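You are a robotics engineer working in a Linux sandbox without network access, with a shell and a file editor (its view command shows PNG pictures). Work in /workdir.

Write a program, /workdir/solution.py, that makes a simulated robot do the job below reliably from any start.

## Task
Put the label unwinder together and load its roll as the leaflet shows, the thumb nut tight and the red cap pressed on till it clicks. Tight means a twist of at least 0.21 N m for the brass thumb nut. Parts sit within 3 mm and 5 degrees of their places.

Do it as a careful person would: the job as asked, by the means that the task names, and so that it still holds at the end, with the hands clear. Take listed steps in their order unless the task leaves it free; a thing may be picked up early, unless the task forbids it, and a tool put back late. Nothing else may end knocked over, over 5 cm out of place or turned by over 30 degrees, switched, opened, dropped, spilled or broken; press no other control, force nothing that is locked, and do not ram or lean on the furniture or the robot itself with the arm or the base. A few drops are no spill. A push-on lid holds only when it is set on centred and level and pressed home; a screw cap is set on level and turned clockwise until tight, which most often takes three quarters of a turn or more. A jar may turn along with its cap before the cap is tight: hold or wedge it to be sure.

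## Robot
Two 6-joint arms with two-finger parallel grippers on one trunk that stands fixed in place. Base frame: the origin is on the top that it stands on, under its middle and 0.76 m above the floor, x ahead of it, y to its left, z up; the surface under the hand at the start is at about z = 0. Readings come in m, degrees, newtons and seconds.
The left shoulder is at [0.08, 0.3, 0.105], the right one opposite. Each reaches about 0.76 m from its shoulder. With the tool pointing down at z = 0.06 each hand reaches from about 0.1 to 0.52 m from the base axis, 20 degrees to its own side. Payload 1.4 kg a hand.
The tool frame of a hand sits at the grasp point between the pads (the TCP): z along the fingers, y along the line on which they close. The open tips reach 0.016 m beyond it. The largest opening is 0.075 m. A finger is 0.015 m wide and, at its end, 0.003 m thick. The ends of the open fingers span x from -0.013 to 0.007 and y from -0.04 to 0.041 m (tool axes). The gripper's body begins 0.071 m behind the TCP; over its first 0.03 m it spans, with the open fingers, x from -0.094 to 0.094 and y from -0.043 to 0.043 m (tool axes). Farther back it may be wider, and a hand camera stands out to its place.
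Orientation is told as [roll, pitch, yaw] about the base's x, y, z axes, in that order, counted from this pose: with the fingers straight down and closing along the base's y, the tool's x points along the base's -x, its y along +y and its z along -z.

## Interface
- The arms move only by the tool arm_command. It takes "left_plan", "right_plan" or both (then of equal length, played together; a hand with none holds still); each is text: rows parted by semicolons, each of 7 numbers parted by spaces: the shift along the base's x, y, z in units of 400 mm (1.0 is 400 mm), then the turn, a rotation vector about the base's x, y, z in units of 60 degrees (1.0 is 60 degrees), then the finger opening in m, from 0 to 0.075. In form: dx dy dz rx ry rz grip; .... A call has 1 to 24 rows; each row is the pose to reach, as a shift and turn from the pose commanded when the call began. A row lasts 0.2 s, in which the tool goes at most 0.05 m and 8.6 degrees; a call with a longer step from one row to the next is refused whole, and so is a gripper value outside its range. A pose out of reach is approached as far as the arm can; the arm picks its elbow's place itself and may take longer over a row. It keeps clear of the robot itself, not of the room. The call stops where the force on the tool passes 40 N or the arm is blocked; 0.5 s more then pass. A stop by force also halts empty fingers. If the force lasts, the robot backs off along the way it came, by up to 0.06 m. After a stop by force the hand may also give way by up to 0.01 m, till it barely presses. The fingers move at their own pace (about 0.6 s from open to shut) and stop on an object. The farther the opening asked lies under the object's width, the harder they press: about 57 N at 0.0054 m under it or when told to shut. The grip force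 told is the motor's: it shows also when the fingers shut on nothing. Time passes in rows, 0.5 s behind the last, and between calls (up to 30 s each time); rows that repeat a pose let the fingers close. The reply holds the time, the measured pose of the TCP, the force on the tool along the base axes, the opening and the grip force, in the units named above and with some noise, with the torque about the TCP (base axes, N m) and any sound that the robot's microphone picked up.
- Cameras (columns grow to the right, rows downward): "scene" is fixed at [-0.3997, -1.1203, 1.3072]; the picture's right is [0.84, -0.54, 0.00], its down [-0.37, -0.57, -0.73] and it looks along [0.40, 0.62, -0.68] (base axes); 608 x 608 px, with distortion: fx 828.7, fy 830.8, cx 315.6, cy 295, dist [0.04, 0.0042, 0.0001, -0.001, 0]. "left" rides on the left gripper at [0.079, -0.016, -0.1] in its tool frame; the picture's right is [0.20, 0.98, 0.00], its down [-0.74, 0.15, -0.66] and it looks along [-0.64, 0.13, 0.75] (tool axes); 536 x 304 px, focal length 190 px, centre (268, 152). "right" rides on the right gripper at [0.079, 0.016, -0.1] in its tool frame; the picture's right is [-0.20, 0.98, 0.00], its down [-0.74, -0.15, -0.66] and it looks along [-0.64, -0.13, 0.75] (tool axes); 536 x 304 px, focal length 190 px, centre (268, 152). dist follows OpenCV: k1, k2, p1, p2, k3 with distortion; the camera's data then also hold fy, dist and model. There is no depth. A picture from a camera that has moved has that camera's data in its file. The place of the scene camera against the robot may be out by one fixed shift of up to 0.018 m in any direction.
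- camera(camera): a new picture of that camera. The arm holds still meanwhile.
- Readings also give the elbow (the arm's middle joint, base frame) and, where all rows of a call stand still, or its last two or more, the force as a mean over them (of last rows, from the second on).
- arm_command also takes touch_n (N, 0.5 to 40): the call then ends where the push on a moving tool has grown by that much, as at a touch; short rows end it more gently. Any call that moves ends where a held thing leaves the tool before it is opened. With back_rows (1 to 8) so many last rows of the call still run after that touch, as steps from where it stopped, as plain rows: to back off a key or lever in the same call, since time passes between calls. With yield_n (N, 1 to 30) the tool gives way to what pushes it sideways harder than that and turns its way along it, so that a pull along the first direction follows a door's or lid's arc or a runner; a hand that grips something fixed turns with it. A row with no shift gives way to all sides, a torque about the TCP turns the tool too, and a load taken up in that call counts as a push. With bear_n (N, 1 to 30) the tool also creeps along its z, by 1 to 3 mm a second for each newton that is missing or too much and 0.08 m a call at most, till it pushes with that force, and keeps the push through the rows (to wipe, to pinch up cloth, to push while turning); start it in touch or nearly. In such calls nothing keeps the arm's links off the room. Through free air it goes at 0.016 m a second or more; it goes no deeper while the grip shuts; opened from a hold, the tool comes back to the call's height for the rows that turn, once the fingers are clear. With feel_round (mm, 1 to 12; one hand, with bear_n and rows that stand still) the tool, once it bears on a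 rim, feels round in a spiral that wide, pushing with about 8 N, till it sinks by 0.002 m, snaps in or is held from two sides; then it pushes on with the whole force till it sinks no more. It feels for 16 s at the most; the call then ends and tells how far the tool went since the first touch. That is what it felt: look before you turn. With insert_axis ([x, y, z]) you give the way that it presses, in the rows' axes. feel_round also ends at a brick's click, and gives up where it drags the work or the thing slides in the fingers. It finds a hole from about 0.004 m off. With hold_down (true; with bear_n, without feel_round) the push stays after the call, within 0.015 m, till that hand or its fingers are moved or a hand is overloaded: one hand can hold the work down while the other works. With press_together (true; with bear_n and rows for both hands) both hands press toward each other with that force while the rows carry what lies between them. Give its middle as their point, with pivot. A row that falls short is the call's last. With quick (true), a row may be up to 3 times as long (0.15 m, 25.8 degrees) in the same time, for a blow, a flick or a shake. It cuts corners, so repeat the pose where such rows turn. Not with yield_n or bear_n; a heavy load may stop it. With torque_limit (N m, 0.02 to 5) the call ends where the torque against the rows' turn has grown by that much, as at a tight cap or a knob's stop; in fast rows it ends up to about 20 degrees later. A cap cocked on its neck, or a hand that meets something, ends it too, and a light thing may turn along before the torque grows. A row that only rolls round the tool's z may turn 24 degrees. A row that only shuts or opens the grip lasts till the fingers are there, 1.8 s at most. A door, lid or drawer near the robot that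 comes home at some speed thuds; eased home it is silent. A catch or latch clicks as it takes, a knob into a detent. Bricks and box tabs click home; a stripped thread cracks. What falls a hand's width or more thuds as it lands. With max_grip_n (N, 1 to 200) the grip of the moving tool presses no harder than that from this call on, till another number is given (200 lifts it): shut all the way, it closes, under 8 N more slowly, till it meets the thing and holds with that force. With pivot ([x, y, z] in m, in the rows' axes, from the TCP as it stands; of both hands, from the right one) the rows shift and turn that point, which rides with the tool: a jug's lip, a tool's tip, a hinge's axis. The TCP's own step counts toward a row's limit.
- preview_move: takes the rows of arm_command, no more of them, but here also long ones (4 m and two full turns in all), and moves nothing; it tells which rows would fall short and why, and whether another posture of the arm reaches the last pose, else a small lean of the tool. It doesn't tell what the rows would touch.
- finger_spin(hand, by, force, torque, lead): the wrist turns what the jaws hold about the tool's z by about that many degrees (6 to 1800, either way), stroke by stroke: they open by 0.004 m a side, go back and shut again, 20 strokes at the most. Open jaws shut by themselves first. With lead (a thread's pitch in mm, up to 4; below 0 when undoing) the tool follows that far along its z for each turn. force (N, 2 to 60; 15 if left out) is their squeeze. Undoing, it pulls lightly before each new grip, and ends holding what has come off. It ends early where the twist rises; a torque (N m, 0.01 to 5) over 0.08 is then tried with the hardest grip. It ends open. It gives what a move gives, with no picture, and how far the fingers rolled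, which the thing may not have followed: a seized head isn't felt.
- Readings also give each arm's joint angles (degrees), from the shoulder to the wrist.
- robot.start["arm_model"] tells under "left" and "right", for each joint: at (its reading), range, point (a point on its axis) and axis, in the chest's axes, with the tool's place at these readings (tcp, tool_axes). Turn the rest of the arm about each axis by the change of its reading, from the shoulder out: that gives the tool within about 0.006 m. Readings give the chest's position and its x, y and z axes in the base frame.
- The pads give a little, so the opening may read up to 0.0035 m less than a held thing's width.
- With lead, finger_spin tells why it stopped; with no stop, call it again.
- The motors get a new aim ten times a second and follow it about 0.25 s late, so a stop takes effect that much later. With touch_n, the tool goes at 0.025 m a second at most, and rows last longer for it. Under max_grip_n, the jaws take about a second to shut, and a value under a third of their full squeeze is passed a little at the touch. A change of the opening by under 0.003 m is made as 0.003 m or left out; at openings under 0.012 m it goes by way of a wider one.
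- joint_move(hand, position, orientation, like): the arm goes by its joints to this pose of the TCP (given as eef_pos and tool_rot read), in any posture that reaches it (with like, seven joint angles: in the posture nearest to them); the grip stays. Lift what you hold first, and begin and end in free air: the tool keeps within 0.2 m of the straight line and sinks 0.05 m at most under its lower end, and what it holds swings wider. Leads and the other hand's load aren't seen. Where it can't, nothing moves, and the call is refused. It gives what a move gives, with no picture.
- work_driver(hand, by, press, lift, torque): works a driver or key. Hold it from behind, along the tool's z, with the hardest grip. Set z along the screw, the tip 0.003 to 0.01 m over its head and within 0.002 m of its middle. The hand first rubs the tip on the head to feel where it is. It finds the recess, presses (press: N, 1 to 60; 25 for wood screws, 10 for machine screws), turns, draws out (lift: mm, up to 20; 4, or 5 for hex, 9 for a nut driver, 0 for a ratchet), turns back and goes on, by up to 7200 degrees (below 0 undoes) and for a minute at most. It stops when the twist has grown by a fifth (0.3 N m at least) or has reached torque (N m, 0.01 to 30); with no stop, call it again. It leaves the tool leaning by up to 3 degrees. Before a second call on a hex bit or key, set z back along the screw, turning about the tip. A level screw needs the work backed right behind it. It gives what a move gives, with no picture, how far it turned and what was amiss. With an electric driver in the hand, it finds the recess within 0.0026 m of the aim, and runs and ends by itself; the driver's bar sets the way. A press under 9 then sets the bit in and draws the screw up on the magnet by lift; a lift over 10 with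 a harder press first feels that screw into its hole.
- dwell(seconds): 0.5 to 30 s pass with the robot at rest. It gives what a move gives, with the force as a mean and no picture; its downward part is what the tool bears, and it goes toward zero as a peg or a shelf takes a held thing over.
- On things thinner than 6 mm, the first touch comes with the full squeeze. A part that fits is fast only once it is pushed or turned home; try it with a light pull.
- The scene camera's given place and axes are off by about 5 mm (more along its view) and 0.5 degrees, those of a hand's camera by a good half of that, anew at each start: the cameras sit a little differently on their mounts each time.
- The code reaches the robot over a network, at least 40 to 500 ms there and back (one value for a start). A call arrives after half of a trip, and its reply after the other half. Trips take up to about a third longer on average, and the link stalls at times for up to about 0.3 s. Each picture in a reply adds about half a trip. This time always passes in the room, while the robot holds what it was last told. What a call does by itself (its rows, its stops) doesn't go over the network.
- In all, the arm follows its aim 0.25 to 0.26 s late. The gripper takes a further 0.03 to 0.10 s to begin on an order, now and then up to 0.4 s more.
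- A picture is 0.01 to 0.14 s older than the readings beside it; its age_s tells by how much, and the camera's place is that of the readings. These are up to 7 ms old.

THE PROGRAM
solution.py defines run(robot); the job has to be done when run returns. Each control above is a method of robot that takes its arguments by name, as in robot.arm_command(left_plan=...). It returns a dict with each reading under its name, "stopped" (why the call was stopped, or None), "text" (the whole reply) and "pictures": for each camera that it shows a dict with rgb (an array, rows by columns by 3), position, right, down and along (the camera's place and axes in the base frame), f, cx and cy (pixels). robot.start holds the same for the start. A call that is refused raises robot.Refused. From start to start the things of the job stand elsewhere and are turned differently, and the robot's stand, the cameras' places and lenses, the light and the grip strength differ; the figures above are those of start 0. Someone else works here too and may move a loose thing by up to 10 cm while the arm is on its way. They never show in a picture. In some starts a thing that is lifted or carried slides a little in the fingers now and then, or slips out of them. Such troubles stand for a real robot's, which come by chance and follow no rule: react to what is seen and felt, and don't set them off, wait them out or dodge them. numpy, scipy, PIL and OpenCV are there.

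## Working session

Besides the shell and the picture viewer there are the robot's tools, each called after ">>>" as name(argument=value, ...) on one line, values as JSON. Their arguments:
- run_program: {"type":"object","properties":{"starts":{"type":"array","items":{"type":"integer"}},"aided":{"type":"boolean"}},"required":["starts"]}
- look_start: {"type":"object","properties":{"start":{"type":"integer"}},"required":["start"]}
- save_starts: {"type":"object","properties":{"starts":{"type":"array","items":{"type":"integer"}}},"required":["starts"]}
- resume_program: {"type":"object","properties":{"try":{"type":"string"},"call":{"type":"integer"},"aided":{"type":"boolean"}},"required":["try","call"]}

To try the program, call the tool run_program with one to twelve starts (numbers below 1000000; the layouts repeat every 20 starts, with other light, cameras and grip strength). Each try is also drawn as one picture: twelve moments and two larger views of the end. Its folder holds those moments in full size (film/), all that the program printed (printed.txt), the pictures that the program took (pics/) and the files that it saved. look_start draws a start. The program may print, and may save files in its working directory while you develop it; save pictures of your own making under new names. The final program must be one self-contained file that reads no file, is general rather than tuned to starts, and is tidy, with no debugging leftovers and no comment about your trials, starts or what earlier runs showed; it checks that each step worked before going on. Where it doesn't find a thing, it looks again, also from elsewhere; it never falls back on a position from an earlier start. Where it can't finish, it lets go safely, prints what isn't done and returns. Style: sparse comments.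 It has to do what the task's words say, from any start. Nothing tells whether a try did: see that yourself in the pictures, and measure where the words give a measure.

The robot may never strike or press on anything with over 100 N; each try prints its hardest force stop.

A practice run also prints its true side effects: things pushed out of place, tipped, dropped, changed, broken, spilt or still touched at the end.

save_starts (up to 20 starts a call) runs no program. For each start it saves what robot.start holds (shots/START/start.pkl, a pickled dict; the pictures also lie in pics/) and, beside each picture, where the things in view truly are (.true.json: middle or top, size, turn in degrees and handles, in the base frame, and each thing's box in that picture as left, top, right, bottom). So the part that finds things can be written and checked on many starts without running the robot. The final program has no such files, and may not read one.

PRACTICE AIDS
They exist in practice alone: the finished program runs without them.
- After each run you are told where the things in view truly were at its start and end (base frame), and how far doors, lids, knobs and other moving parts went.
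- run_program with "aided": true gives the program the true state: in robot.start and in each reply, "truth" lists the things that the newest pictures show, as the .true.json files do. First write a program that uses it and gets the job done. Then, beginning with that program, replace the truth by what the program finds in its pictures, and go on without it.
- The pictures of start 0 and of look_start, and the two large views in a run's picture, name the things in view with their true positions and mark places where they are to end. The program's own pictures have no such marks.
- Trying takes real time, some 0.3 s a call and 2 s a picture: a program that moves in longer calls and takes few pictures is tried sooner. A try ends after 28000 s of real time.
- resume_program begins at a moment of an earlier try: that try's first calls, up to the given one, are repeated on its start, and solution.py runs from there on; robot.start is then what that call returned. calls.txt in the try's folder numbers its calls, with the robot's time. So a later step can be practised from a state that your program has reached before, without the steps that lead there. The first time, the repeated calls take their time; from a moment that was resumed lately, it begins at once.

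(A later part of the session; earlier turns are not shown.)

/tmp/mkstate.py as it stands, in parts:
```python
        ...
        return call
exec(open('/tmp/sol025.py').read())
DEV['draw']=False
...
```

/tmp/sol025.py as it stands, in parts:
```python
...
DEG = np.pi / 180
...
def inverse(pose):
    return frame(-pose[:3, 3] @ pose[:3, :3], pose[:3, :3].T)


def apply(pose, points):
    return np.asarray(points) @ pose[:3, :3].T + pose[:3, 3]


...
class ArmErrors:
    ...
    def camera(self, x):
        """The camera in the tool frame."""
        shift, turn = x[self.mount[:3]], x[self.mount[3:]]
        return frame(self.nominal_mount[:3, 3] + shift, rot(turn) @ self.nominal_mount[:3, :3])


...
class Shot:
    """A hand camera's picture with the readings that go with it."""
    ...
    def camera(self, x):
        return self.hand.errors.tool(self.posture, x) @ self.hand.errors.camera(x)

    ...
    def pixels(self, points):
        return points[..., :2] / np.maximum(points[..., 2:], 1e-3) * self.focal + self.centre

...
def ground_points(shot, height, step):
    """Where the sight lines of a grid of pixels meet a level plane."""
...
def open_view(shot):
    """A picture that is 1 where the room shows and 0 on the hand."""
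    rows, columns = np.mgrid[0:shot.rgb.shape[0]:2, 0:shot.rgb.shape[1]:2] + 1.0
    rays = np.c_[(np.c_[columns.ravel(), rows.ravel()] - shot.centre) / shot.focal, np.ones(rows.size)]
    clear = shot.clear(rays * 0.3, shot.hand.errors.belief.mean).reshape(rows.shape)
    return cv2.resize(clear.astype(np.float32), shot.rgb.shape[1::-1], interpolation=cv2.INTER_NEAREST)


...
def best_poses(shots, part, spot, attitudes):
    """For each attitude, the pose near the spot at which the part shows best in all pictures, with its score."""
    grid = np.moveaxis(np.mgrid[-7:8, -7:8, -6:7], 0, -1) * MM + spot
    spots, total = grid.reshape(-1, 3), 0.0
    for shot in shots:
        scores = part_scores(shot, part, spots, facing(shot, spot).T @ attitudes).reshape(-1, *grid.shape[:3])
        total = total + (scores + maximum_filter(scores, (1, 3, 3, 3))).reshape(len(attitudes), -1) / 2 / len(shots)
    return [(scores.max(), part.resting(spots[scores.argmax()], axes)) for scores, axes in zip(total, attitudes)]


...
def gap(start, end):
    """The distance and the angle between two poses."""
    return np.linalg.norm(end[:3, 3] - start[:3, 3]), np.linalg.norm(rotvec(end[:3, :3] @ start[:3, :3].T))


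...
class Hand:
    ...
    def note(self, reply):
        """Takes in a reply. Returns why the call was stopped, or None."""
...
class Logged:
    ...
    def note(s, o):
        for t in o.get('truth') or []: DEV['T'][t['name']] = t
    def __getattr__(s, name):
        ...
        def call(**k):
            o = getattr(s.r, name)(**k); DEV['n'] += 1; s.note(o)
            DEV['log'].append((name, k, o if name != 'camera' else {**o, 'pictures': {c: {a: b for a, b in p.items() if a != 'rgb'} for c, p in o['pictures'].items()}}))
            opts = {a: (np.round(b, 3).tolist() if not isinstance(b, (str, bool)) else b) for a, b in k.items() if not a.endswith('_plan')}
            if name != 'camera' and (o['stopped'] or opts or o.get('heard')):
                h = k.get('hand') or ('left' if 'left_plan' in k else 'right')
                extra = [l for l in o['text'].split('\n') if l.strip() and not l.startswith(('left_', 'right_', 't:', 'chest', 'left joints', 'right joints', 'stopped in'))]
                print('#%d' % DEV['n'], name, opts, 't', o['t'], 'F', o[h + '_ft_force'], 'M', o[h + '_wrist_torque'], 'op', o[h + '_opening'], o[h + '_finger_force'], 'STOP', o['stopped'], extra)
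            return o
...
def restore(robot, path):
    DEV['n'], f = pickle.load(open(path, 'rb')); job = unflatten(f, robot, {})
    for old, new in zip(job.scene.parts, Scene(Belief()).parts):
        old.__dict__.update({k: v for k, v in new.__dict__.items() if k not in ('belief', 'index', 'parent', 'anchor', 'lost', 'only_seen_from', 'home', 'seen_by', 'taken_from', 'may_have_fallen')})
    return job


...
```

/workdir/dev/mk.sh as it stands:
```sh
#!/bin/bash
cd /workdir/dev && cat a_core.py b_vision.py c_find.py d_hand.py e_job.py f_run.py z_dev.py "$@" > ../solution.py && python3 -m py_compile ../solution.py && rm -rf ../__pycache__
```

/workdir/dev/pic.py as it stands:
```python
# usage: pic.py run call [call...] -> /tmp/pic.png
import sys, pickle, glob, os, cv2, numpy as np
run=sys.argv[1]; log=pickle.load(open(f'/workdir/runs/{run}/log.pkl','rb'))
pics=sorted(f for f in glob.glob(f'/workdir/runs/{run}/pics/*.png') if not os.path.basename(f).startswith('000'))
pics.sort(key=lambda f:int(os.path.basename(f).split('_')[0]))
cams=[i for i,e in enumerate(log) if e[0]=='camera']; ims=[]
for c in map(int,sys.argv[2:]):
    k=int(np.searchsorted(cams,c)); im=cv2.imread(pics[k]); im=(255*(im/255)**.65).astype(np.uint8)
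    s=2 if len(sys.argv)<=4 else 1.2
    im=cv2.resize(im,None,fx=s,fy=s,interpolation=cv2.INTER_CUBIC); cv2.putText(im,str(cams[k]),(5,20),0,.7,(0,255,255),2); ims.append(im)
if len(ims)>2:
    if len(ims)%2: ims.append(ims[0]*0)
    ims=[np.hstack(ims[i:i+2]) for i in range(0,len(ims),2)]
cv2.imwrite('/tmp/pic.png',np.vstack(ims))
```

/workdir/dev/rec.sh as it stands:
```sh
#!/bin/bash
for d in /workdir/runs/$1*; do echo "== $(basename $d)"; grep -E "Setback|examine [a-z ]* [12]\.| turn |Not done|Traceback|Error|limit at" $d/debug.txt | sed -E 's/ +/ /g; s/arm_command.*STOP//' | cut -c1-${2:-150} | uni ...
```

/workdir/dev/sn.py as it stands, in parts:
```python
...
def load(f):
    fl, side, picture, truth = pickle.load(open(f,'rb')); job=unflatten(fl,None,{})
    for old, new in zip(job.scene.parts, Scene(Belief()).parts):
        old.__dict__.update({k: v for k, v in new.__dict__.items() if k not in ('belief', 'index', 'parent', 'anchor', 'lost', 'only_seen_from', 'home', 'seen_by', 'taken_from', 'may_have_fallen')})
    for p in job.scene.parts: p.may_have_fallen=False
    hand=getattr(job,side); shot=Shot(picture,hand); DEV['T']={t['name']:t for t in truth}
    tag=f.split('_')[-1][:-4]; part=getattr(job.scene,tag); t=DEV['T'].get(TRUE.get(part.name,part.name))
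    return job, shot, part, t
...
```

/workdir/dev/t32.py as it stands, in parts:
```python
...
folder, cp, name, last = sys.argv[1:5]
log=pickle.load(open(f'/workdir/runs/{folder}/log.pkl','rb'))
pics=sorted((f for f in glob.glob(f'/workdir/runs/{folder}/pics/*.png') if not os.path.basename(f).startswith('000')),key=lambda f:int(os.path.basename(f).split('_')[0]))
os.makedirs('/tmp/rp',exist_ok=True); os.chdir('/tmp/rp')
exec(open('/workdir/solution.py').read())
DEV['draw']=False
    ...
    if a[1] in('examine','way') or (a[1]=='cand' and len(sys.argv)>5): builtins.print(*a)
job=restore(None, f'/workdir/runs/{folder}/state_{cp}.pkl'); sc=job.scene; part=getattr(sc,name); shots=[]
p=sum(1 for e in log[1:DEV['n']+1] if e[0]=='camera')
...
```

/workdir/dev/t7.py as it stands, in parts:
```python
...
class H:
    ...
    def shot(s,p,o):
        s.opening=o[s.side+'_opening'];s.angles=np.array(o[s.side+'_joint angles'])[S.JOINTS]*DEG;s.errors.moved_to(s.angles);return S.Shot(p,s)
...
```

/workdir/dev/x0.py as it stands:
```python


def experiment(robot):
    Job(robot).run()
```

>>> run_program(starts=[2,24,5,9,13,18], aided=true)

```text
start 2: the program ran to its end; ended at 459 s after 126 calls; force stops 0; side effects: none; picture: runs/026_start2/film.png
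truly, at the start (base frame, m): unwinder base middle [0.258, -0.152, 0.053], turned 79.0 degrees; brake collar middle [0.228, -0.433, 0.01], turned -94.0 degrees; blue hub flange middle [0.293, 0.243, 0.017], turned -103.0 degrees; blank label roll middle [0.317, -0.445, 0.025], turned -94.0 degrees; orange top flange middle [0.418, 0.215, 0.013], turned -103.0 degrees; guide roller middle [0.316, -0.53, 0.029], turned -94.0 degrees; brass thumb nut middle [0.247, -0.515, 0.012], turned -94.0 degrees; red post cap middle [0.19, -0.496, 0.012], turned -94.0 degrees; unwinder parts tray middle [0.259, -0.481, 0.01], turned -94.0 degrees; flange tray middle [0.356, 0.229, 0.005], turned -103.0 degrees; left end divider middle [0.445, 0.394, 0.045], turned -91.0 degrees; status card middle [0.188, -0.685, 0.033], turned -90.0 degrees; status card middle [0.602, 0.279, 0.033], turned -91.0 degrees; in-progress sign stand middle [0.249, -0.685, 0.026], turned -90.0 degrees; pending sign stand middle [0.663, 0.278, 0.026], turned -91.0 degrees; status card middle [0.388, -0.685, 0.033], turned -90.0 degrees
truly, at the end (base frame, m): unwinder base middle [0.258, -0.152, 0.053], turned 79.0 degrees; brake collar middle [0.228, -0.433, 0.01], turned -94.0 degrees; blue hub flange middle [0.293, 0.243, 0.017], turned -103.0 degrees; blank label roll middle [0.317, -0.445, 0.025], turned -94.0 degrees; orange top flange middle [0.418, 0.215, 0.013], turned -103.0 degrees; guide roller middle [0.312, -0.591, 0.016], turned 132.0 degrees; brass thumb nut middle [0.247, -0.515, 0.012], turned -94.0 degrees; red post cap middle [0.19, -0.496, 0.012], turned -94.0 degrees; flange tray middle [0.356, 0.229, 0.005], turned -103.0 degrees; unwinder parts tray middle [0.259, -0.481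, 0.01], turned -94.0 degrees; left end divider middle [0.445, 0.394, 0.045], turned -91.0 degrees; tall carton middle [0.317, 0.645, 0.143], turned -97.0 degrees; label unwinder leaflet middle [0.522, -0.146, 0.133], turned -82.0 degrees; status card middle [0.188, -0.685, 0.033], turned -90.0 degrees; in-progress sign stand middle [0.249, -0.685, 0.026], turned -90.0 degrees; status card middle [0.602, 0.279, 0.033], turned -91.0 degrees
guide roller attempts 6 calls 126

start 24: the program ran to its end; ended at 1059 s after 329 calls; force stops 0; side effects: none; picture: runs/026_start24/film.png
truly, at the start (base frame, m): unwinder base middle [0.299, -0.199, 0.053], turned -167.0 degrees; brake collar middle [0.232, -0.518, 0.01], turned -106.0 degrees; blue hub flange middle [0.3, 0.146, 0.017], turned -95.0 degrees; blank label roll middle [0.317, -0.547, 0.025], turned -106.0 degrees; orange top flange middle [0.428, 0.134, 0.013], turned -95.0 degrees; guide roller middle [0.299, -0.63, 0.029], turned -106.0 degrees; brass thumb nut middle [0.234, -0.601, 0.012], turned -106.0 degrees; red post cap middle [0.183, -0.571, 0.012], turned -106.0 degrees; left end divider middle [0.445, 0.294, 0.045], turned -91.0 degrees; label unwinder leaflet middle [0.545, -0.216, 0.133], turned -89.0 degrees; flange tray middle [0.364, 0.14, 0.005], turned -95.0 degrees; status card middle [0.602, 0.179, 0.033], turned -91.0 degrees; tall carton middle [0.317, 0.545, 0.143], turned -97.0 degrees; pending sign stand middle [0.663, 0.178, 0.026], turned -91.0 degrees; flat carton middle [0.623, 0.506, 0.053], turned -100.0 degrees; unwinder parts tray middle [0.253, -0.571, 0.01], turned -106.0 degrees
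truly, at the end (base frame, m): unwinder base middle [0.296, -0.296, 0.053], turned -170.0 degrees; brake collar middle [0.232, -0.518, 0.01], turned -106.0 degrees; blue hub flange middle [0.304, -0.033, 0.013], turned -118.0 degrees; blank label roll middle [0.317, -0.547, 0.025], turned -106.0 degrees; orange top flange middle [0.428, 0.134, 0.013], turned -95.0 degrees; guide roller middle [0.261, -0.465, 0.01], turned -102.0 degrees; brass thumb nut middle [0.234, -0.602, 0.012], turned -106.0 degrees; red post cap middle [0.183, -0.571, 0.012], turned -106.0 degrees; unwinder parts tray middle [0.254, -0.571, 0.01], turned -106.0 degrees; flange tray middle [0.364, 0.14, 0.005], turned -95.0 degrees; status card middle [0.188, -0.785, 0.033], turned -90.0 degrees; in-progress sign stand middle [0.249, -0.785, 0.026], turned -90.0 degrees; left end divider middle [0.445, 0.294, 0.045], turned -91.0 degrees; status card middle [0.388, -0.785, 0.033], turned -90.0 degrees; label unwinder leaflet middle [0.545, -0.216, 0.133], turned -89.0 degrees
guide roller attempts 6 calls 329

start 5: the program ran to its end; ended at 1292 s after 400 calls; force stops 0; side effects: none; picture: runs/026_start5/film.png
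truly, at the start (base frame, m): unwinder base middle [0.251, 0.018, 0.053], turned -146.0 degrees; brake collar middle [0.424, -0.278, 0.01], turned -84.0 degrees; blue hub flange middle [0.227, 0.332, 0.017], turned -94.0 degrees; blank label roll middle [0.514, -0.273, 0.025], turned -84.0 degrees; orange top flange middle [0.355, 0.324, 0.013], turned -94.0 degrees; guide roller middle [0.528, -0.357, 0.029], turned -84.0 degrees; brass thumb nut middle [0.457, -0.355, 0.012], turned -84.0 degrees; red post cap middle [0.398, -0.346, 0.012], turned -84.0 degrees; unwinder parts tray middle [0.463, -0.319, 0.01], turned -84.0 degrees; flange tray middle [0.291, 0.328, 0.005], turned -94.0 degrees; status card middle [0.438, -0.535, 0.033], turned -90.0 degrees; done sign stand middle [0.499, -0.535, 0.026], turned -90.0 degrees; in-progress sign stand middle [0.299, -0.535, 0.026], turned -90.0 degrees; left end divider middle [0.495, 0.544, 0.045], turned -91.0 degrees; status card middle [0.652, 0.429, 0.033], turned -91.0 degrees; status card middle [0.238, -0.535, 0.033], turned -90.0 degrees
truly, at the end (base frame, m): unwinder base middle [0.251, 0.018, 0.053], turned -146.0 degrees; brake collar middle [0.402, -0.376, 0.01], turned -84.0 degrees; blue hub flange middle [0.227, 0.332, 0.017], turned -94.0 degrees; blank label roll middle [0.514, -0.273, 0.025], turned -84.0 degrees; orange top flange middle [0.355, 0.324, 0.013], turned -94.0 degrees; guide roller middle [0.183, -0.004, 0.051], turned -4.0 degrees; brass thumb nut middle [0.457, -0.355, 0.012], turned -84.0 degrees; red post cap middle [0.183, -0.003, 0.086], turned 34.0 degrees; flange tray middle [0.291, 0.328, 0.005], turned -94.0 degrees; left end divider middle [0.495, 0.544, 0.045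], turned -91.0 degrees; label unwinder leaflet middle [0.595, 0.03, 0.133], turned -92.0 degrees; unwinder parts tray middle [0.463, -0.319, 0.01], turned -84.0 degrees
guide roller attempts 1 calls 134
red cap attempts 1 calls 400

start 9: the program ran to its end; ended at 561 s after 129 calls; force stops 0; side effects: none; picture: runs/026_start9/film.png
truly, at the start (base frame, m): unwinder base middle [0.231, -0.199, 0.053], turned 12.0 degrees; brake collar middle [0.255, -0.513, 0.01], turned -77.0 degrees; blue hub flange middle [0.314, 0.151, 0.017], turned -91.0 degrees; blank label roll middle [0.344, -0.498, 0.025], turned -77.0 degrees; orange top flange middle [0.442, 0.15, 0.013], turned -91.0 degrees; guide roller middle [0.367, -0.58, 0.029], turned -77.0 degrees; brass thumb nut middle [0.297, -0.586, 0.012], turned -77.0 degrees; red post cap middle [0.237, -0.584, 0.012], turned -77.0 degrees; left end divider middle [0.445, 0.344, 0.045], turned -91.0 degrees; label unwinder leaflet middle [0.52, -0.163, 0.133], turned -94.0 degrees; flange tray middle [0.378, 0.151, 0.005], turned -91.0 degrees; status card middle [0.602, 0.229, 0.033], turned -91.0 degrees; pending sign stand middle [0.663, 0.228, 0.026], turned -91.0 degrees; unwinder parts tray middle [0.299, -0.549, 0.01], turned -77.0 degrees; tall carton middle [0.317, 0.595, 0.143], turned -97.0 degrees; flat carton middle [0.623, 0.556, 0.053], turned -100.0 degrees
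truly, at the end (base frame, m): unwinder base middle [0.231, -0.199, 0.053], turned 12.0 degrees; brake collar middle [0.255, -0.513, 0.01], turned -77.0 degrees; blue hub flange middle [0.314, 0.151, 0.017], turned -91.0 degrees; blank label roll middle [0.344, -0.498, 0.025], turned -77.0 degrees; orange top flange middle [0.442, 0.15, 0.013], turned -91.0 degrees; guide roller middle [0.36, -0.209, 0.011], turned -127.0 degrees; brass thumb nut middle [0.297, -0.586, 0.012], turned -77.0 degrees; red post cap middle [0.237, -0.584, 0.012], turned -77.0 degrees; left end divider middle [0.445, 0.344, 0.045], turned -91.0 degrees; flange tray middle [0.378, 0.151, 0.005], turned -91.0 degrees; unwinder parts tray middle [0.299, -0.55, 0.01], turned -77.0 degrees; tall carton middle [0.317, 0.595, 0.143], turned -97.0 degrees; status card middle [0.602, 0.229, 0.033], turned -91.0 degrees; label unwinder leaflet middle [0.549, -0.159, 0.133], turned -88.0 degrees; status card middle [0.188, -0.735, 0.033], turned -90.0 degrees; in-progress sign stand middle [0.249, -0.735, 0.026], turned -90.0 degrees
guide roller attempts 6 calls 129

start 13: the program ran to its end; ended at 908 s after 345 calls; force stops 0; side effects: none; picture: runs/026_start13/film.png
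truly, at the start (base frame, m): unwinder base middle [0.21, -0.048, 0.053], turned 180.0 degrees; brake collar middle [0.313, -0.396, 0.01], turned -94.0 degrees; blue hub flange middle [0.271, 0.262, 0.017], turned -88.0 degrees; blank label roll middle [0.402, -0.407, 0.025], turned -94.0 degrees; orange top flange middle [0.399, 0.267, 0.013], turned -88.0 degrees; guide roller middle [0.402, -0.492, 0.029], turned -94.0 degrees; brass thumb nut middle [0.332, -0.477, 0.012], turned -94.0 degrees; red post cap middle [0.276, -0.458, 0.012], turned -94.0 degrees; flange tray middle [0.335, 0.265, 0.005], turned -88.0 degrees; unwinder parts tray middle [0.345, -0.443, 0.01], turned -94.0 degrees; status card middle [0.238, -0.635, 0.033], turned -90.0 degrees; in-progress sign stand middle [0.299, -0.635, 0.026], turned -90.0 degrees; left end divider middle [0.495, 0.444, 0.045], turned -91.0 degrees; status card middle [0.438, -0.635, 0.033], turned -90.0 degrees; status card middle [0.652, 0.329, 0.033], turned -91.0 degrees; done sign stand middle [0.499, -0.635, 0.026], turned -90.0 degrees
truly, at the end (base frame, m): unwinder base middle [0.21, -0.048, 0.053], turned 180.0 degrees; brake collar middle [0.313, -0.396, 0.01], turned -94.0 degrees; blue hub flange middle [0.271, 0.262, 0.017], turned -88.0 degrees; orange top flange middle [0.399, 0.267, 0.013], turned -88.0 degrees; guide roller middle [0.142, -0.028, 0.051], turned -37.0 degrees; red post cap middle [0.142, -0.028, 0.086], turned -32.0 degrees; flange tray middle [0.335, 0.265, 0.005], turned -88.0 degrees; left end divider middle [0.495, 0.444, 0.045], turned -91.0 degrees; label unwinder leaflet middle [0.567, -0.074, 0.133], turned -89.0 degrees; status card middle [0.652, 0.329, 0.033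], turned -91.0 degrees
guide roller attempts 1 calls 169
red cap attempts 1 calls 345

start 18: the program ran to its end; ended at 980 s after 226 calls; force stops 0; side effects: none; picture: runs/026_start18/film.png
truly, at the start (base frame, m): unwinder base middle [0.285, -0.255, 0.053], turned 104.0 degrees; brake collar middle [0.388, -0.524, 0.01], turned -97.0 degrees; blue hub flange middle [0.269, 0.145, 0.017], turned -90.0 degrees; blank label roll middle [0.477, -0.54, 0.025], turned -97.0 degrees; orange top flange middle [0.397, 0.145, 0.013], turned -90.0 degrees; guide roller middle [0.472, -0.625, 0.029], turned -97.0 degrees; brass thumb nut middle [0.403, -0.607, 0.012], turned -97.0 degrees; red post cap middle [0.347, -0.585, 0.012], turned -97.0 degrees; left end divider middle [0.495, 0.294, 0.045], turned -91.0 degrees; status card middle [0.238, -0.785, 0.033], turned -90.0 degrees; flange tray middle [0.333, 0.145, 0.005], turned -90.0 degrees; in-progress sign stand middle [0.299, -0.785, 0.026], turned -90.0 degrees; unwinder parts tray middle [0.417, -0.573, 0.01], turned -97.0 degrees; tall carton middle [0.367, 0.545, 0.143], turned -97.0 degrees; status card middle [0.652, 0.179, 0.033], turned -91.0 degrees; status card middle [0.438, -0.785, 0.033], turned -90.0 degrees
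truly, at the end (base frame, m): unwinder base middle [0.24, -0.291, 0.053], turned 106.0 degrees; brake collar middle [0.388, -0.524, 0.01], turned -97.0 degrees; blue hub flange middle [0.269, 0.145, 0.017], turned -90.0 degrees; blank label roll middle [0.477, -0.54, 0.025], turned -97.0 degrees; orange top flange middle [0.397, 0.145, 0.013], turned -90.0 degrees; guide roller middle [0.422, -0.553, 0.014], turned 78.0 degrees; brass thumb nut middle [0.403, -0.607, 0.012], turned -96.0 degrees; flange tray middle [0.333, 0.145, 0.005], turned -90.0 degrees; tall carton middle [0.367, 0.545, 0.143], turned -97.0 degrees; left end divider middle [0.495, 0.294, 0.045], turned -91.0 degrees; status card middle [0.652, 0.179, 0.033], turned -91.0 degrees
guide roller attempts 6 calls 226
```

```bash
cd /workdir/dev; ./rec.sh 026 125 | awk '/^==/{n=0} {n++; if(n<32) print}'
```

```text
== 026_start13
Setback: TEST DROP guide roller.
#47 examine guide roller 1.67 [ 313.4 -151. 4.5] [-0.97 -0.24 -0.03] true ([0.31, -0.151, 0.011], 90)
#55 examine guide roller 1.52 [ 310. -152.4 11.8] [ 0.97 0.24 -0.01] true ([0.31, -0.151, 0.011], 90)
#58 turn right -0.0 0.0 [ 0.28 -0.234 0. ] -45.0
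#89 examine guide roller 1.38 [ 278.7 -237.8 12. ] [ 0.83 -0.54 0.13] true ([0.28, -0.234, 0.011], 90)
#97 examine guide roller 1.34 [ 279. -236.1 11.1] [-0.87 0.49 -0.02] true ([0.28, -0.234, 0.011], 90)
#99 turn right -26.0 54.6 [ 0.18 -0.155 0. ] -60.0
#128 examine guide roller 1.80 [ 177.2 -154.4 26.4] [ 0.01 -0. 1. ] true ([0.179, -0.153, 0.025], 0)
#136 examine guide roller 1.75 [ 178.1 -153.9 25.7] [ 0. -0. 1.] true ([0.179, -0.153, 0.025], 0)
Setback: TEST DROP red cap.
#190 examine red cap 1.48 [ 431.9 -152.7 8.3] [-0.67 0.08 -0.74] true ([0.44, -0.298, 0.008], 180)
#204 examine red cap 1.31 [124. 23.4 11.3] [-0.01 -0.64 -0.77] true ([0.44, -0.298, 0.008], 180)
#219 examine red cap 1.37 [ 297.8 -400.3 3. ] [-0.63 0.01 -0.78] true ([0.44, -0.298, 0.008], 180)
#229 examine red cap 1.59 [ 442.1 -300.6 6.2] [ 0.09 -0. -1. ] true ([0.44, -0.298, 0.008], 180)
#237 examine red cap 1.78 [ 438. -300.3 9.3] [ 0.01 -0. -1. ] true ([0.44, -0.298, 0.008], 180)
#239 turn right 45.6 -30.0 [ 0.28 -0.234 0. ] -45.0
#268 examine red cap 1.34 [ 283.4 -238. 14.5] [ 0.02 -0.19 0.98] true ([0.286, -0.235, 0.009], 90)
#276 examine red cap 1.52 [ 284.9 -237.4 9.8] [-0.89 0.46 -0.01] true ([0.286, -0.235, 0.009], 90)
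#278 turn right 47.9 -34.0 [ 0.2 -0.174 0. ] -45.0
#308 examine red cap 1.72 [ 201.6 -173.8 10.7] [-0.01 -0.01 1. ] true ([0.204, -0.172, 0.008], 0)
#316 examine red cap 1.71 [ 203.1 -173.2 8.2] [ 0. -0. 1.] true ([0.204, -0.172, 0.008], 0)
== 026_start18
Setback: TEST DROP guide roller.
#47 examine guide roller 1.56 [ 418.5 -555.4 11.2] [-0.98 0.2 -0.03] true ([0.422, -0.553, 0.014], 90)
#85 examine guide roller 1.31 [ 501.7 -416.5 14.5] [-0.16 -0.98 0.1 ] true ([0.422, -0.553, 0.014], 90)
#115 examine guide roller 1.11 [257.1 156.8 20.5] [ 0.07 -0.07 1. ] true ([0.422, -0.553, 0.014], 90)
Setback: the guide roller was not found.
== 026_start2
Setback: TEST DROP guide roller.
#47 examine guide roller 1.27 [ 300. -591.1 18.7] [0.29 0.94 0.19] true ([0.312, -0.591, 0.016], 103)
#56 examine guide roller 1.30 [ 297.6 -589.5 17.8] [0.28 0.94 0.21] true ([0.312, -0.591, 0.016], 103)
Setback: the guide roller cannot be turned upright.
#64 examine guide roller 1.32 [ 300.5 -590.3 15.3] [-0.32 -0.94 0.14] true ([0.312, -0.591, 0.016], 103)
#72 examine guide roller 1.34 [ 297.8 -588.3 20.5] [0.3 0.94 0.19] true ([0.312, -0.591, 0.016], 103)
Setback: the guide roller cannot be turned upright.
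#80 examine guide roller 1.40 [ 298.6 -587.9 20.9] [-0.38 -0.92 0.08] true ([0.312, -0.591, 0.016], 103)
#88 examine guide roller 1.35 [ 298.2 -588.9 18.4] [0.29 0.93 0.22] true ([0.312, -0.591, 0.016], 103)
Setback: the guide roller cannot be turned upright.
#96 examine guide roller 1.29 [ 299. -590.1 17.5] [-0.32 -0.93 0.19] true ([0.312, -0.591, 0.016], 103)
#106 examine guide roller 1.38 [ 298.8 -588.9 18.9] [0.31 0.94 0.17] true ([0.312, -0.591, 0.016], 103)
Setback: the guide roller cannot be turned upright.
#114 examine guide roller 1.40 [ 299.8 -587.8 17.7] [-0.34 -0.93 0.14] true ([0.312, -0.591, 0.016], 103)
#122 examine guide roller 1.47 [ 297.8 -587.6 19. ] [0.28 0.93 0.22] true ([0.312, -0.591, 0.016], 103)
Setback: the guide roller cannot be turned upright.
== 026_start24
Setback: TEST DROP guide roller.
#49 examine guide roller 1.42 [ 426.6 -294. 22.3] [ 0.28 -0.95 -0.12] true ([0.261, -0.465, 0.01], 90)
Setback: the guide roller was not found.
== 026_start5
Setback: TEST DROP guide roller.
#50 examine guide roller 1.45 [115.9 -92.7 8.7] [0.86 0.51 0.03] true ([0.12, -0.097, 0.011], 90)
#58 examine guide roller 1.52 [115.4 -96. 11.9] [ 0.84 0.54 -0.01] true ([0.12, -0.097, 0.011], 90)
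#60 turn right 47.16 -34.0 [ 0.26 -0.2 0. ] -60.0
#89 examine guide roller 1.78 [ 263.5 -200.4 24.1] [-0.01 -0. 1. ] true ([0.265, -0.2, 0.026], 173)
#97 examine guide roller 1.55 [ 262.4 -201. 24.4] [-0. -0. 1.] true ([0.265, -0.2, 0.026], 173)
Setback: TEST DROP red cap.
#161 examine red cap 1.53 [-22.2 -12.5 23.8] [-0.01 -0.76 -0.65] true ([0.45, -0.013, 0.009], 90)
#176 examine red cap 1.36 [-32.2 -4.8 21.2] [ 0.01 -0.76 -0.65] true ([0.45, -0.013, 0.009], 90)
#191 examine red cap 1.30 [462.2 -93.1 7.8] [-0.65 0.08 -0.75] true ([0.45, -0.013, 0.009], 90)
#209 examine red cap 1.35 [ 348.3 -581.8 7.4] [ 0. 0.66 -0.75] true ([0.45, -0.013, 0.009], 90)
#221 examine red cap 1.33 [ 375.2 -494.7 17.1] [-0.67 -0.02 -0.74] true ([0.45, -0.013, 0.009], 90)
#231 examine red cap 1.30 [ 399.1 -277.1 8.1] [-0.6 -0.13 -0.79] true ([0.45, -0.013, 0.009], 90)
#241 examine red cap 1.43 [-3.3 -7.6 25.8] [ 0.01 -0.72 -0.7 ] true ([0.45, -0.013, 0.009], 90)
#259 examine red cap 1.29 [182.5 -72. 5.6] [-0.66 -0.45 -0.6 ] true ([0.45, -0.013, 0.009], 90)
#270 examine red cap 1.26 [ 337.2 -304.2 7.2] [-0.67 -0.06 -0.74] true ([0.45, -0.013, 0.009], 90)
#281 examine red cap 1.26 [ 362.1 -370.7 9.2] [-0.64 -0.09 -0.76] true ([0.45, -0.013, 0.009], 90)
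#292 examine red cap 1.44 [-19.1 -2.1 25.8] [ 0.01 -0.69 -0.73] true ([0.45, -0.013, 0.009], 90)
#306 examine red cap 1.37 [ 314.8 -579.6 12.1] [-0. 0.64 -0.77] true ([0.45, -0.013, 0.009], 90)
#318 examine red cap 1.46 [444.5 -9.7 11.2] [0.96 0.27 0.09] true ([0.45, -0.013, 0.009], 90)
#327 examine red cap 1.30 [442.5 -8.5 9.4] [-0.95 -0.3 -0.01] true ([0.45, -0.013, 0.009], 90)
#329 turn right 41.6 -34.0 [ 0.26 -0.179 0. ] 45.0
#360 examine red cap 1.54 [ 264. -177.7 4.5] [-0.03 -0.02 1. ] true ([0.268, -0.182, 0.008], 0)
#368 examine red cap 1.58 [ 261.4 -177.8 8.2] [-0.02 -0. 1. ] true ([0.268, -0.182, 0.008], 0)
== 026_start9
Setback: TEST DROP guide roller.
#46 examine guide roller 1.27 [ 420.8 -345. 8.7] [-0.2 -0.97 0.14] true ([0.36, -0.209, 0.011], 90)
#63 examine guide roller 1.44 [ 358.7 -209.4 13. ] [ 0.79 -0.62 0. ] true ([0.36, -0.209, 0.011], 90)
#71 examine guide roller 1.57 [ 359.6 -209.8 12.4] [-0.8 0.6 -0. ] true ([0.36, -0.209, 0.011], 90)
Setback: the guide roller cannot be turned upright.
#77 examine guide roller 1.51 [ 361.4 -209.5 9. ] [ 0.8 -0.6 0.01] true ([0.36, -0.209, 0.011], 90)
#85 examine guide roller 1.52 [ 360. -209.7 12. ] [-0.8 0.6 -0.01] true ([0.36, -0.209, 0.011], 90)
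Setback: the guide roller cannot be turned upright.
#91 examine guide roller 1.50 [ 362.3 -210. 6.4] [ 0.8 -0.6 0.02] true ([0.36, -0.209, 0.011], 90)
#99 examine guide roller 1.54 [ 359.2 -210. 12.5] [-0.8 0.6 -0.01] true ([0.36, -0.209, 0.011], 90)
Setback: the guide roller cannot be turned upright.
#105 examine guide roller 1.55 [ 359.3 -209.2 11.9] [ 0.8 -0.6 -0.03] true ([0.36, -0.209, 0.011], 90)
#113 examine guide roller 1.55 [ 359.8 -209.8 12.6] [-0.8 0.6 -0.01] true ([0.36, -0.209, 0.011], 90)
Setback: the guide roller cannot be turned upright.
#119 examine guide roller 1.49 [ 360.9 -209.4 10.3] [ 0.79 -0.61 -0.05] true ([0.36, -0.209, 0.011], 90)
#127 examine guide roller 1.47 [ 359.8 -208.7 12.2] [-0.8 0.6 -0.02] true ([0.36, -0.209, 0.011], 90)
Setback: the guide roller cannot be turned upright.
```

```bash
cd /workdir/dev; cp ../solution.py /tmp/sol026.py; grep -E "^#(4[0-9]|5[0-9]) " /workdir/runs/026_start18/debug.txt | grep -E "way|examine|heard" | sed -E 's/ +/ /g' | cut -c1-120; grep -E "^#(4[0-9]|5[0-9]|6[0-9]) " /workdir/runs/026_start24/debug.txt | grep -E "way|examine|heard|0\.2[3-8][0-9]* +-0\.4[4-9]" | sed -E 's/ +/ /g' | cut -c1-120; python3 pic.py 026_start18 45 47 49 51 53 55; cp /tmp/pic.png /tmp/pic1.png; python3 pic.py 026_start24 42 44 46 49
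```

```text
#42 arm_command {} t 73.1 F [-1.3, 0.3, -0.5] M [-0.05, -0.06, 0.03] op 0.0749 0.0 STOP None ['heard: thud']
#45 examine guide roller 0.00 [ 435.8 -598.6 25. ] [0. 0. 1.] true ([0.422, -0.553, 0.014], 90)
#47 way 1.36 [ 443. -560.4 12. ] [-0.98 0.2 -0.03]
#47 way 0.95 [ 512.6 -442.6 7.7] [-0.02 -1. -0.02]
#47 way 0.96 [ 510.9 -336.6 9.2] [ 0.18 -0.98 -0.06]
#47 examine guide roller 1.56 [ 418.5 -555.4 11.2] [-0.98 0.2 -0.03] true ([0.422, -0.553, 0.014], 90)
#55 way 0.96 [ 440.7 -560.2 16.9] [-0.98 0.21 -0.02]
#55 way 1.01 [ 440.9 -559.1 16.9] [-0.98 0.21 -0.02]
#55 way 1.01 [ 441.3 -558.5 16.7] [-0.98 0.21 -0.03]
#55 examine guide roller 0.00 [ 418.5 -555.4 11.6] [-0.98 0.2 -0.03] true ([0.422, -0.553, 0.014], 90)
#57 examine guide roller 0.00 [ 418.5 -555.4 11.7] [-0.98 0.2 -0.03] true ([0.422, -0.553, 0.014], 90)
#59 examine guide roller 0.00 [ 418.5 -555.4 11.8] [-0.98 0.2 -0.03] true ([0.422, -0.553, 0.014], 90)
#43 arm_command {} t 63.9 F [-1.4, -0.8, -1.3] M [-0.04, -0.03, 0.04] op 0.0746 0.0 STOP None ['heard: thud']
#45 examine guide roller 0.00 [ 266.6 -418.2 25. ] [0. 0. 1.] true ([0.261, -0.465, 0.01], 90)
#47 examine guide roller 0.00 [ 266.6 -418.2 25. ] [0. 0. 1.] true ([0.261, -0.465, 0.01], 90)
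#49 cand guide roller 0.46 [ 0.246 -0.46 0.014] [ 0.94 -0.145 0.309]
#49 way 1.22 [ 419.6 -270.2 25.3] [ 0.28 -0.95 -0.12]
#49 examine guide roller 1.42 [ 426.6 -294. 22.3] [ 0.28 -0.95 -0.12] true ([0.261, -0.465, 0.01], 90)
#58 examine guide roller 0.00 [ 426.5 -294.3 22.3] [ 0.28 -0.95 -0.12] true ([0.261, -0.465, 0.01], 90)
#60 examine guide roller 0.00 [ 426.6 -294.3 22.3] [ 0.28 -0.95 -0.12] true ([0.261, -0.465, 0.01], 90)
#63 examine guide roller 0.00 [ 426.6 -294.3 22.3] [ 0.28 -0.95 -0.12] true ([0.261, -0.465, 0.01], 90)
#65 examine guide roller 0.00 [ 426.6 -294.2 22.4] [ 0.28 -0.95 -0.12] true ([0.261, -0.465, 0.01], 90)
#67 cand guide roller 0.43 [ 0.252 -0.469 0.014] [-0.282 -0.908 0.309]
#67 examine guide roller 0.00 [ 426.6 -294.3 22.3] [ 0.28 -0.95 -0.12] true ([0.261, -0.465, 0.01], 90)
#69 examine guide roller 0.00 [ 426.6 -294.2 22.3] [ 0.28 -0.95 -0.12] true ([0.261, -0.465, 0.01], 90)
```

View /tmp/pic1.png

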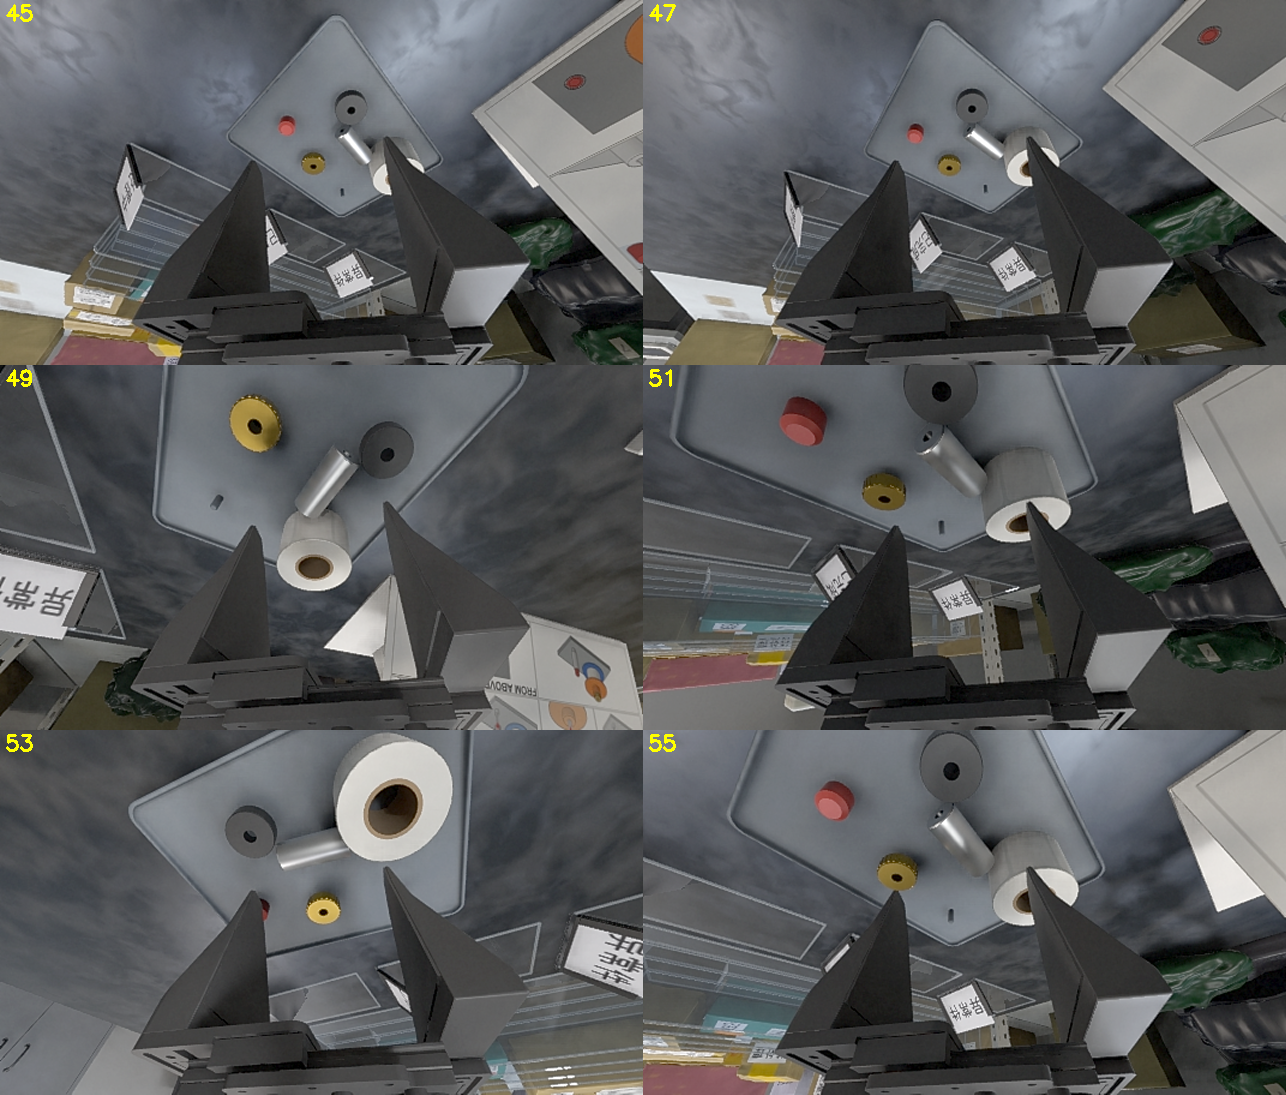

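View /tmp/pic.png

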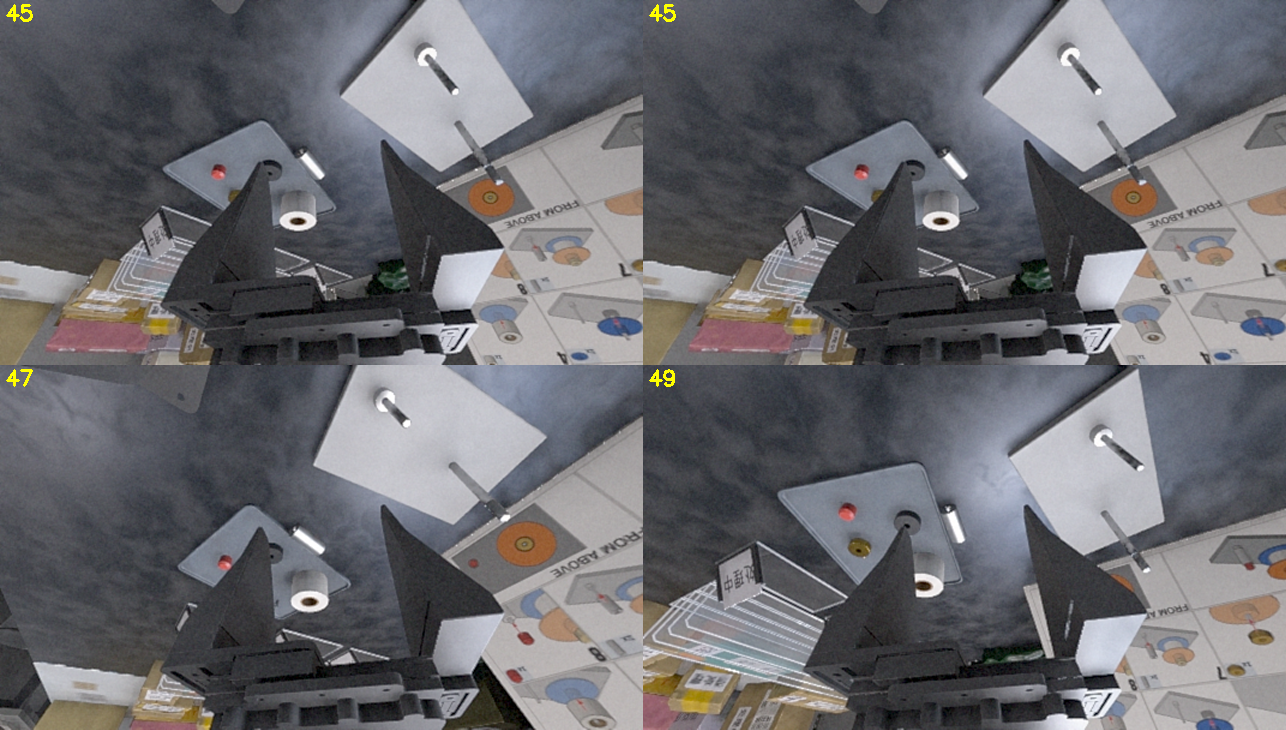

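```bash
cd /workdir/dev; cat >> c_find.py <<'EOF'


def changes(shot, earlier):
    """A picture that is 1 where the room looks different than in an earlier shot from about the same place."""
    x, top = shot.hand.errors.belief.mean, ground_points(shot, 0.01, 40)
    warp = cv2.findHomography(*(each.pixels(apply(inverse(each.camera(x)), top)) for each in (earlier, shot)))[0]
    before = cv2.warpPerspective(earlier.rgb, warp, shot.rgb.shape[1::-1], borderMode=cv2.BORDER_REPLICATE)
    now, before = (cv2.GaussianBlur(np.log(rgb + 25), (0, 0), 0.9) for rgb in (shot.rgb, before))
    now -= np.median(now - before, axis=(0, 1))
    excess = np.maximum(now - cv2.dilate(before, None), cv2.erode(before, None) - now).max(axis=2)
    return cv2.dilate((excess > 0.1).astype(np.float32), cv2.getStructuringElement(cv2.MORPH_ELLIPSE, (11, 11)))
EOF
./mk.sh x0.py; sed -i 's#/tmp/sol025.py#/tmp/sol026.py#' /tmp/mkstate.py
(python3 /tmp/mkstate.py 026_start24 43 0 &  python3 /tmp/mkstate.py 026_start18 43 0; wait; python3 /tmp/mkstate.py 026_start5 43 0 &  python3 /tmp/mkstate.py 026_start13 42 0; wait) 
cat > t33.py <<'EOF'
import sys, os, pickle, cv2, glob
os.makedirs('/tmp/rp',exist_ok=True); os.chdir('/tmp/rp')
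exec(open('/workdir/solution.py').read())
out=[]
for folder,cp,first in [('026_start24',43,43),('026_start18',43,43),('026_start5',43,150),('026_start13',42,185)]:
    log=pickle.load(open(f'/workdir/runs/{folder}/log.pkl','rb'))
    pics=sorted((f for f in glob.glob(f'/workdir/runs/{folder}/pics/*.png') if not os.path.basename(f).startswith('000')),key=lambda f:int(os.path.basename(f).split('_')[0]))
    job=restore(None, f'/workdir/runs/{folder}/state_{cp}.pkl'); p=0; old=[]; k=0
    for n in range(1,len(log)):
        kind,a,o=log[n]
        if kind=='arm_command': h=(job.left if 'left_plan' in a else job.right); h.held=None; h.note(o)
        elif kind=='camera':
            h=getattr(job,a['camera']); pic=o['pictures'][h.side]; pic['rgb']=cv2.imread(pics[p])[:,:,::-1]; p+=1; s=Shot(pic,h)
            if n<cp-12: old.append(s)
            elif n>first:
                e=min(old,key=lambda e:gap(e.posture.read,s.posture.read)[0]+.1*gap(e.posture.read,s.posture.read)[1]); g=gap(e.posture.read,s.posture.read)
                if g[0]<.008 and g[1]<.08 and k<2:
                    old.remove(e); k+=1; m=changes(s,e)*open_view(s); im=(255*(s.rgb/255)**.7).astype(np.uint8)[:,:,::-1].copy()
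                    cv2.drawContours(im,cv2.findContours(m.astype(np.uint8),cv2.RETR_LIST,cv2.CHAIN_APPROX_NONE)[0],-1,(0,255,0),1)
                    cv2.putText(im,'%s %d %.1fmm %.1fdeg'%(folder,n,g[0]*1e3,g[1]/DEG),(5,295),0,.5,(0,255,255),1); out.append(im)
if len(out)%2: out.append(out[0]*0)
cv2.imwrite('/tmp/pic.png',np.vstack([np.hstack(out[i:i+2]) for i in range(0,len(out),2)]))
EOF
python3 t33.py
```

```text
43
43
42
43
```

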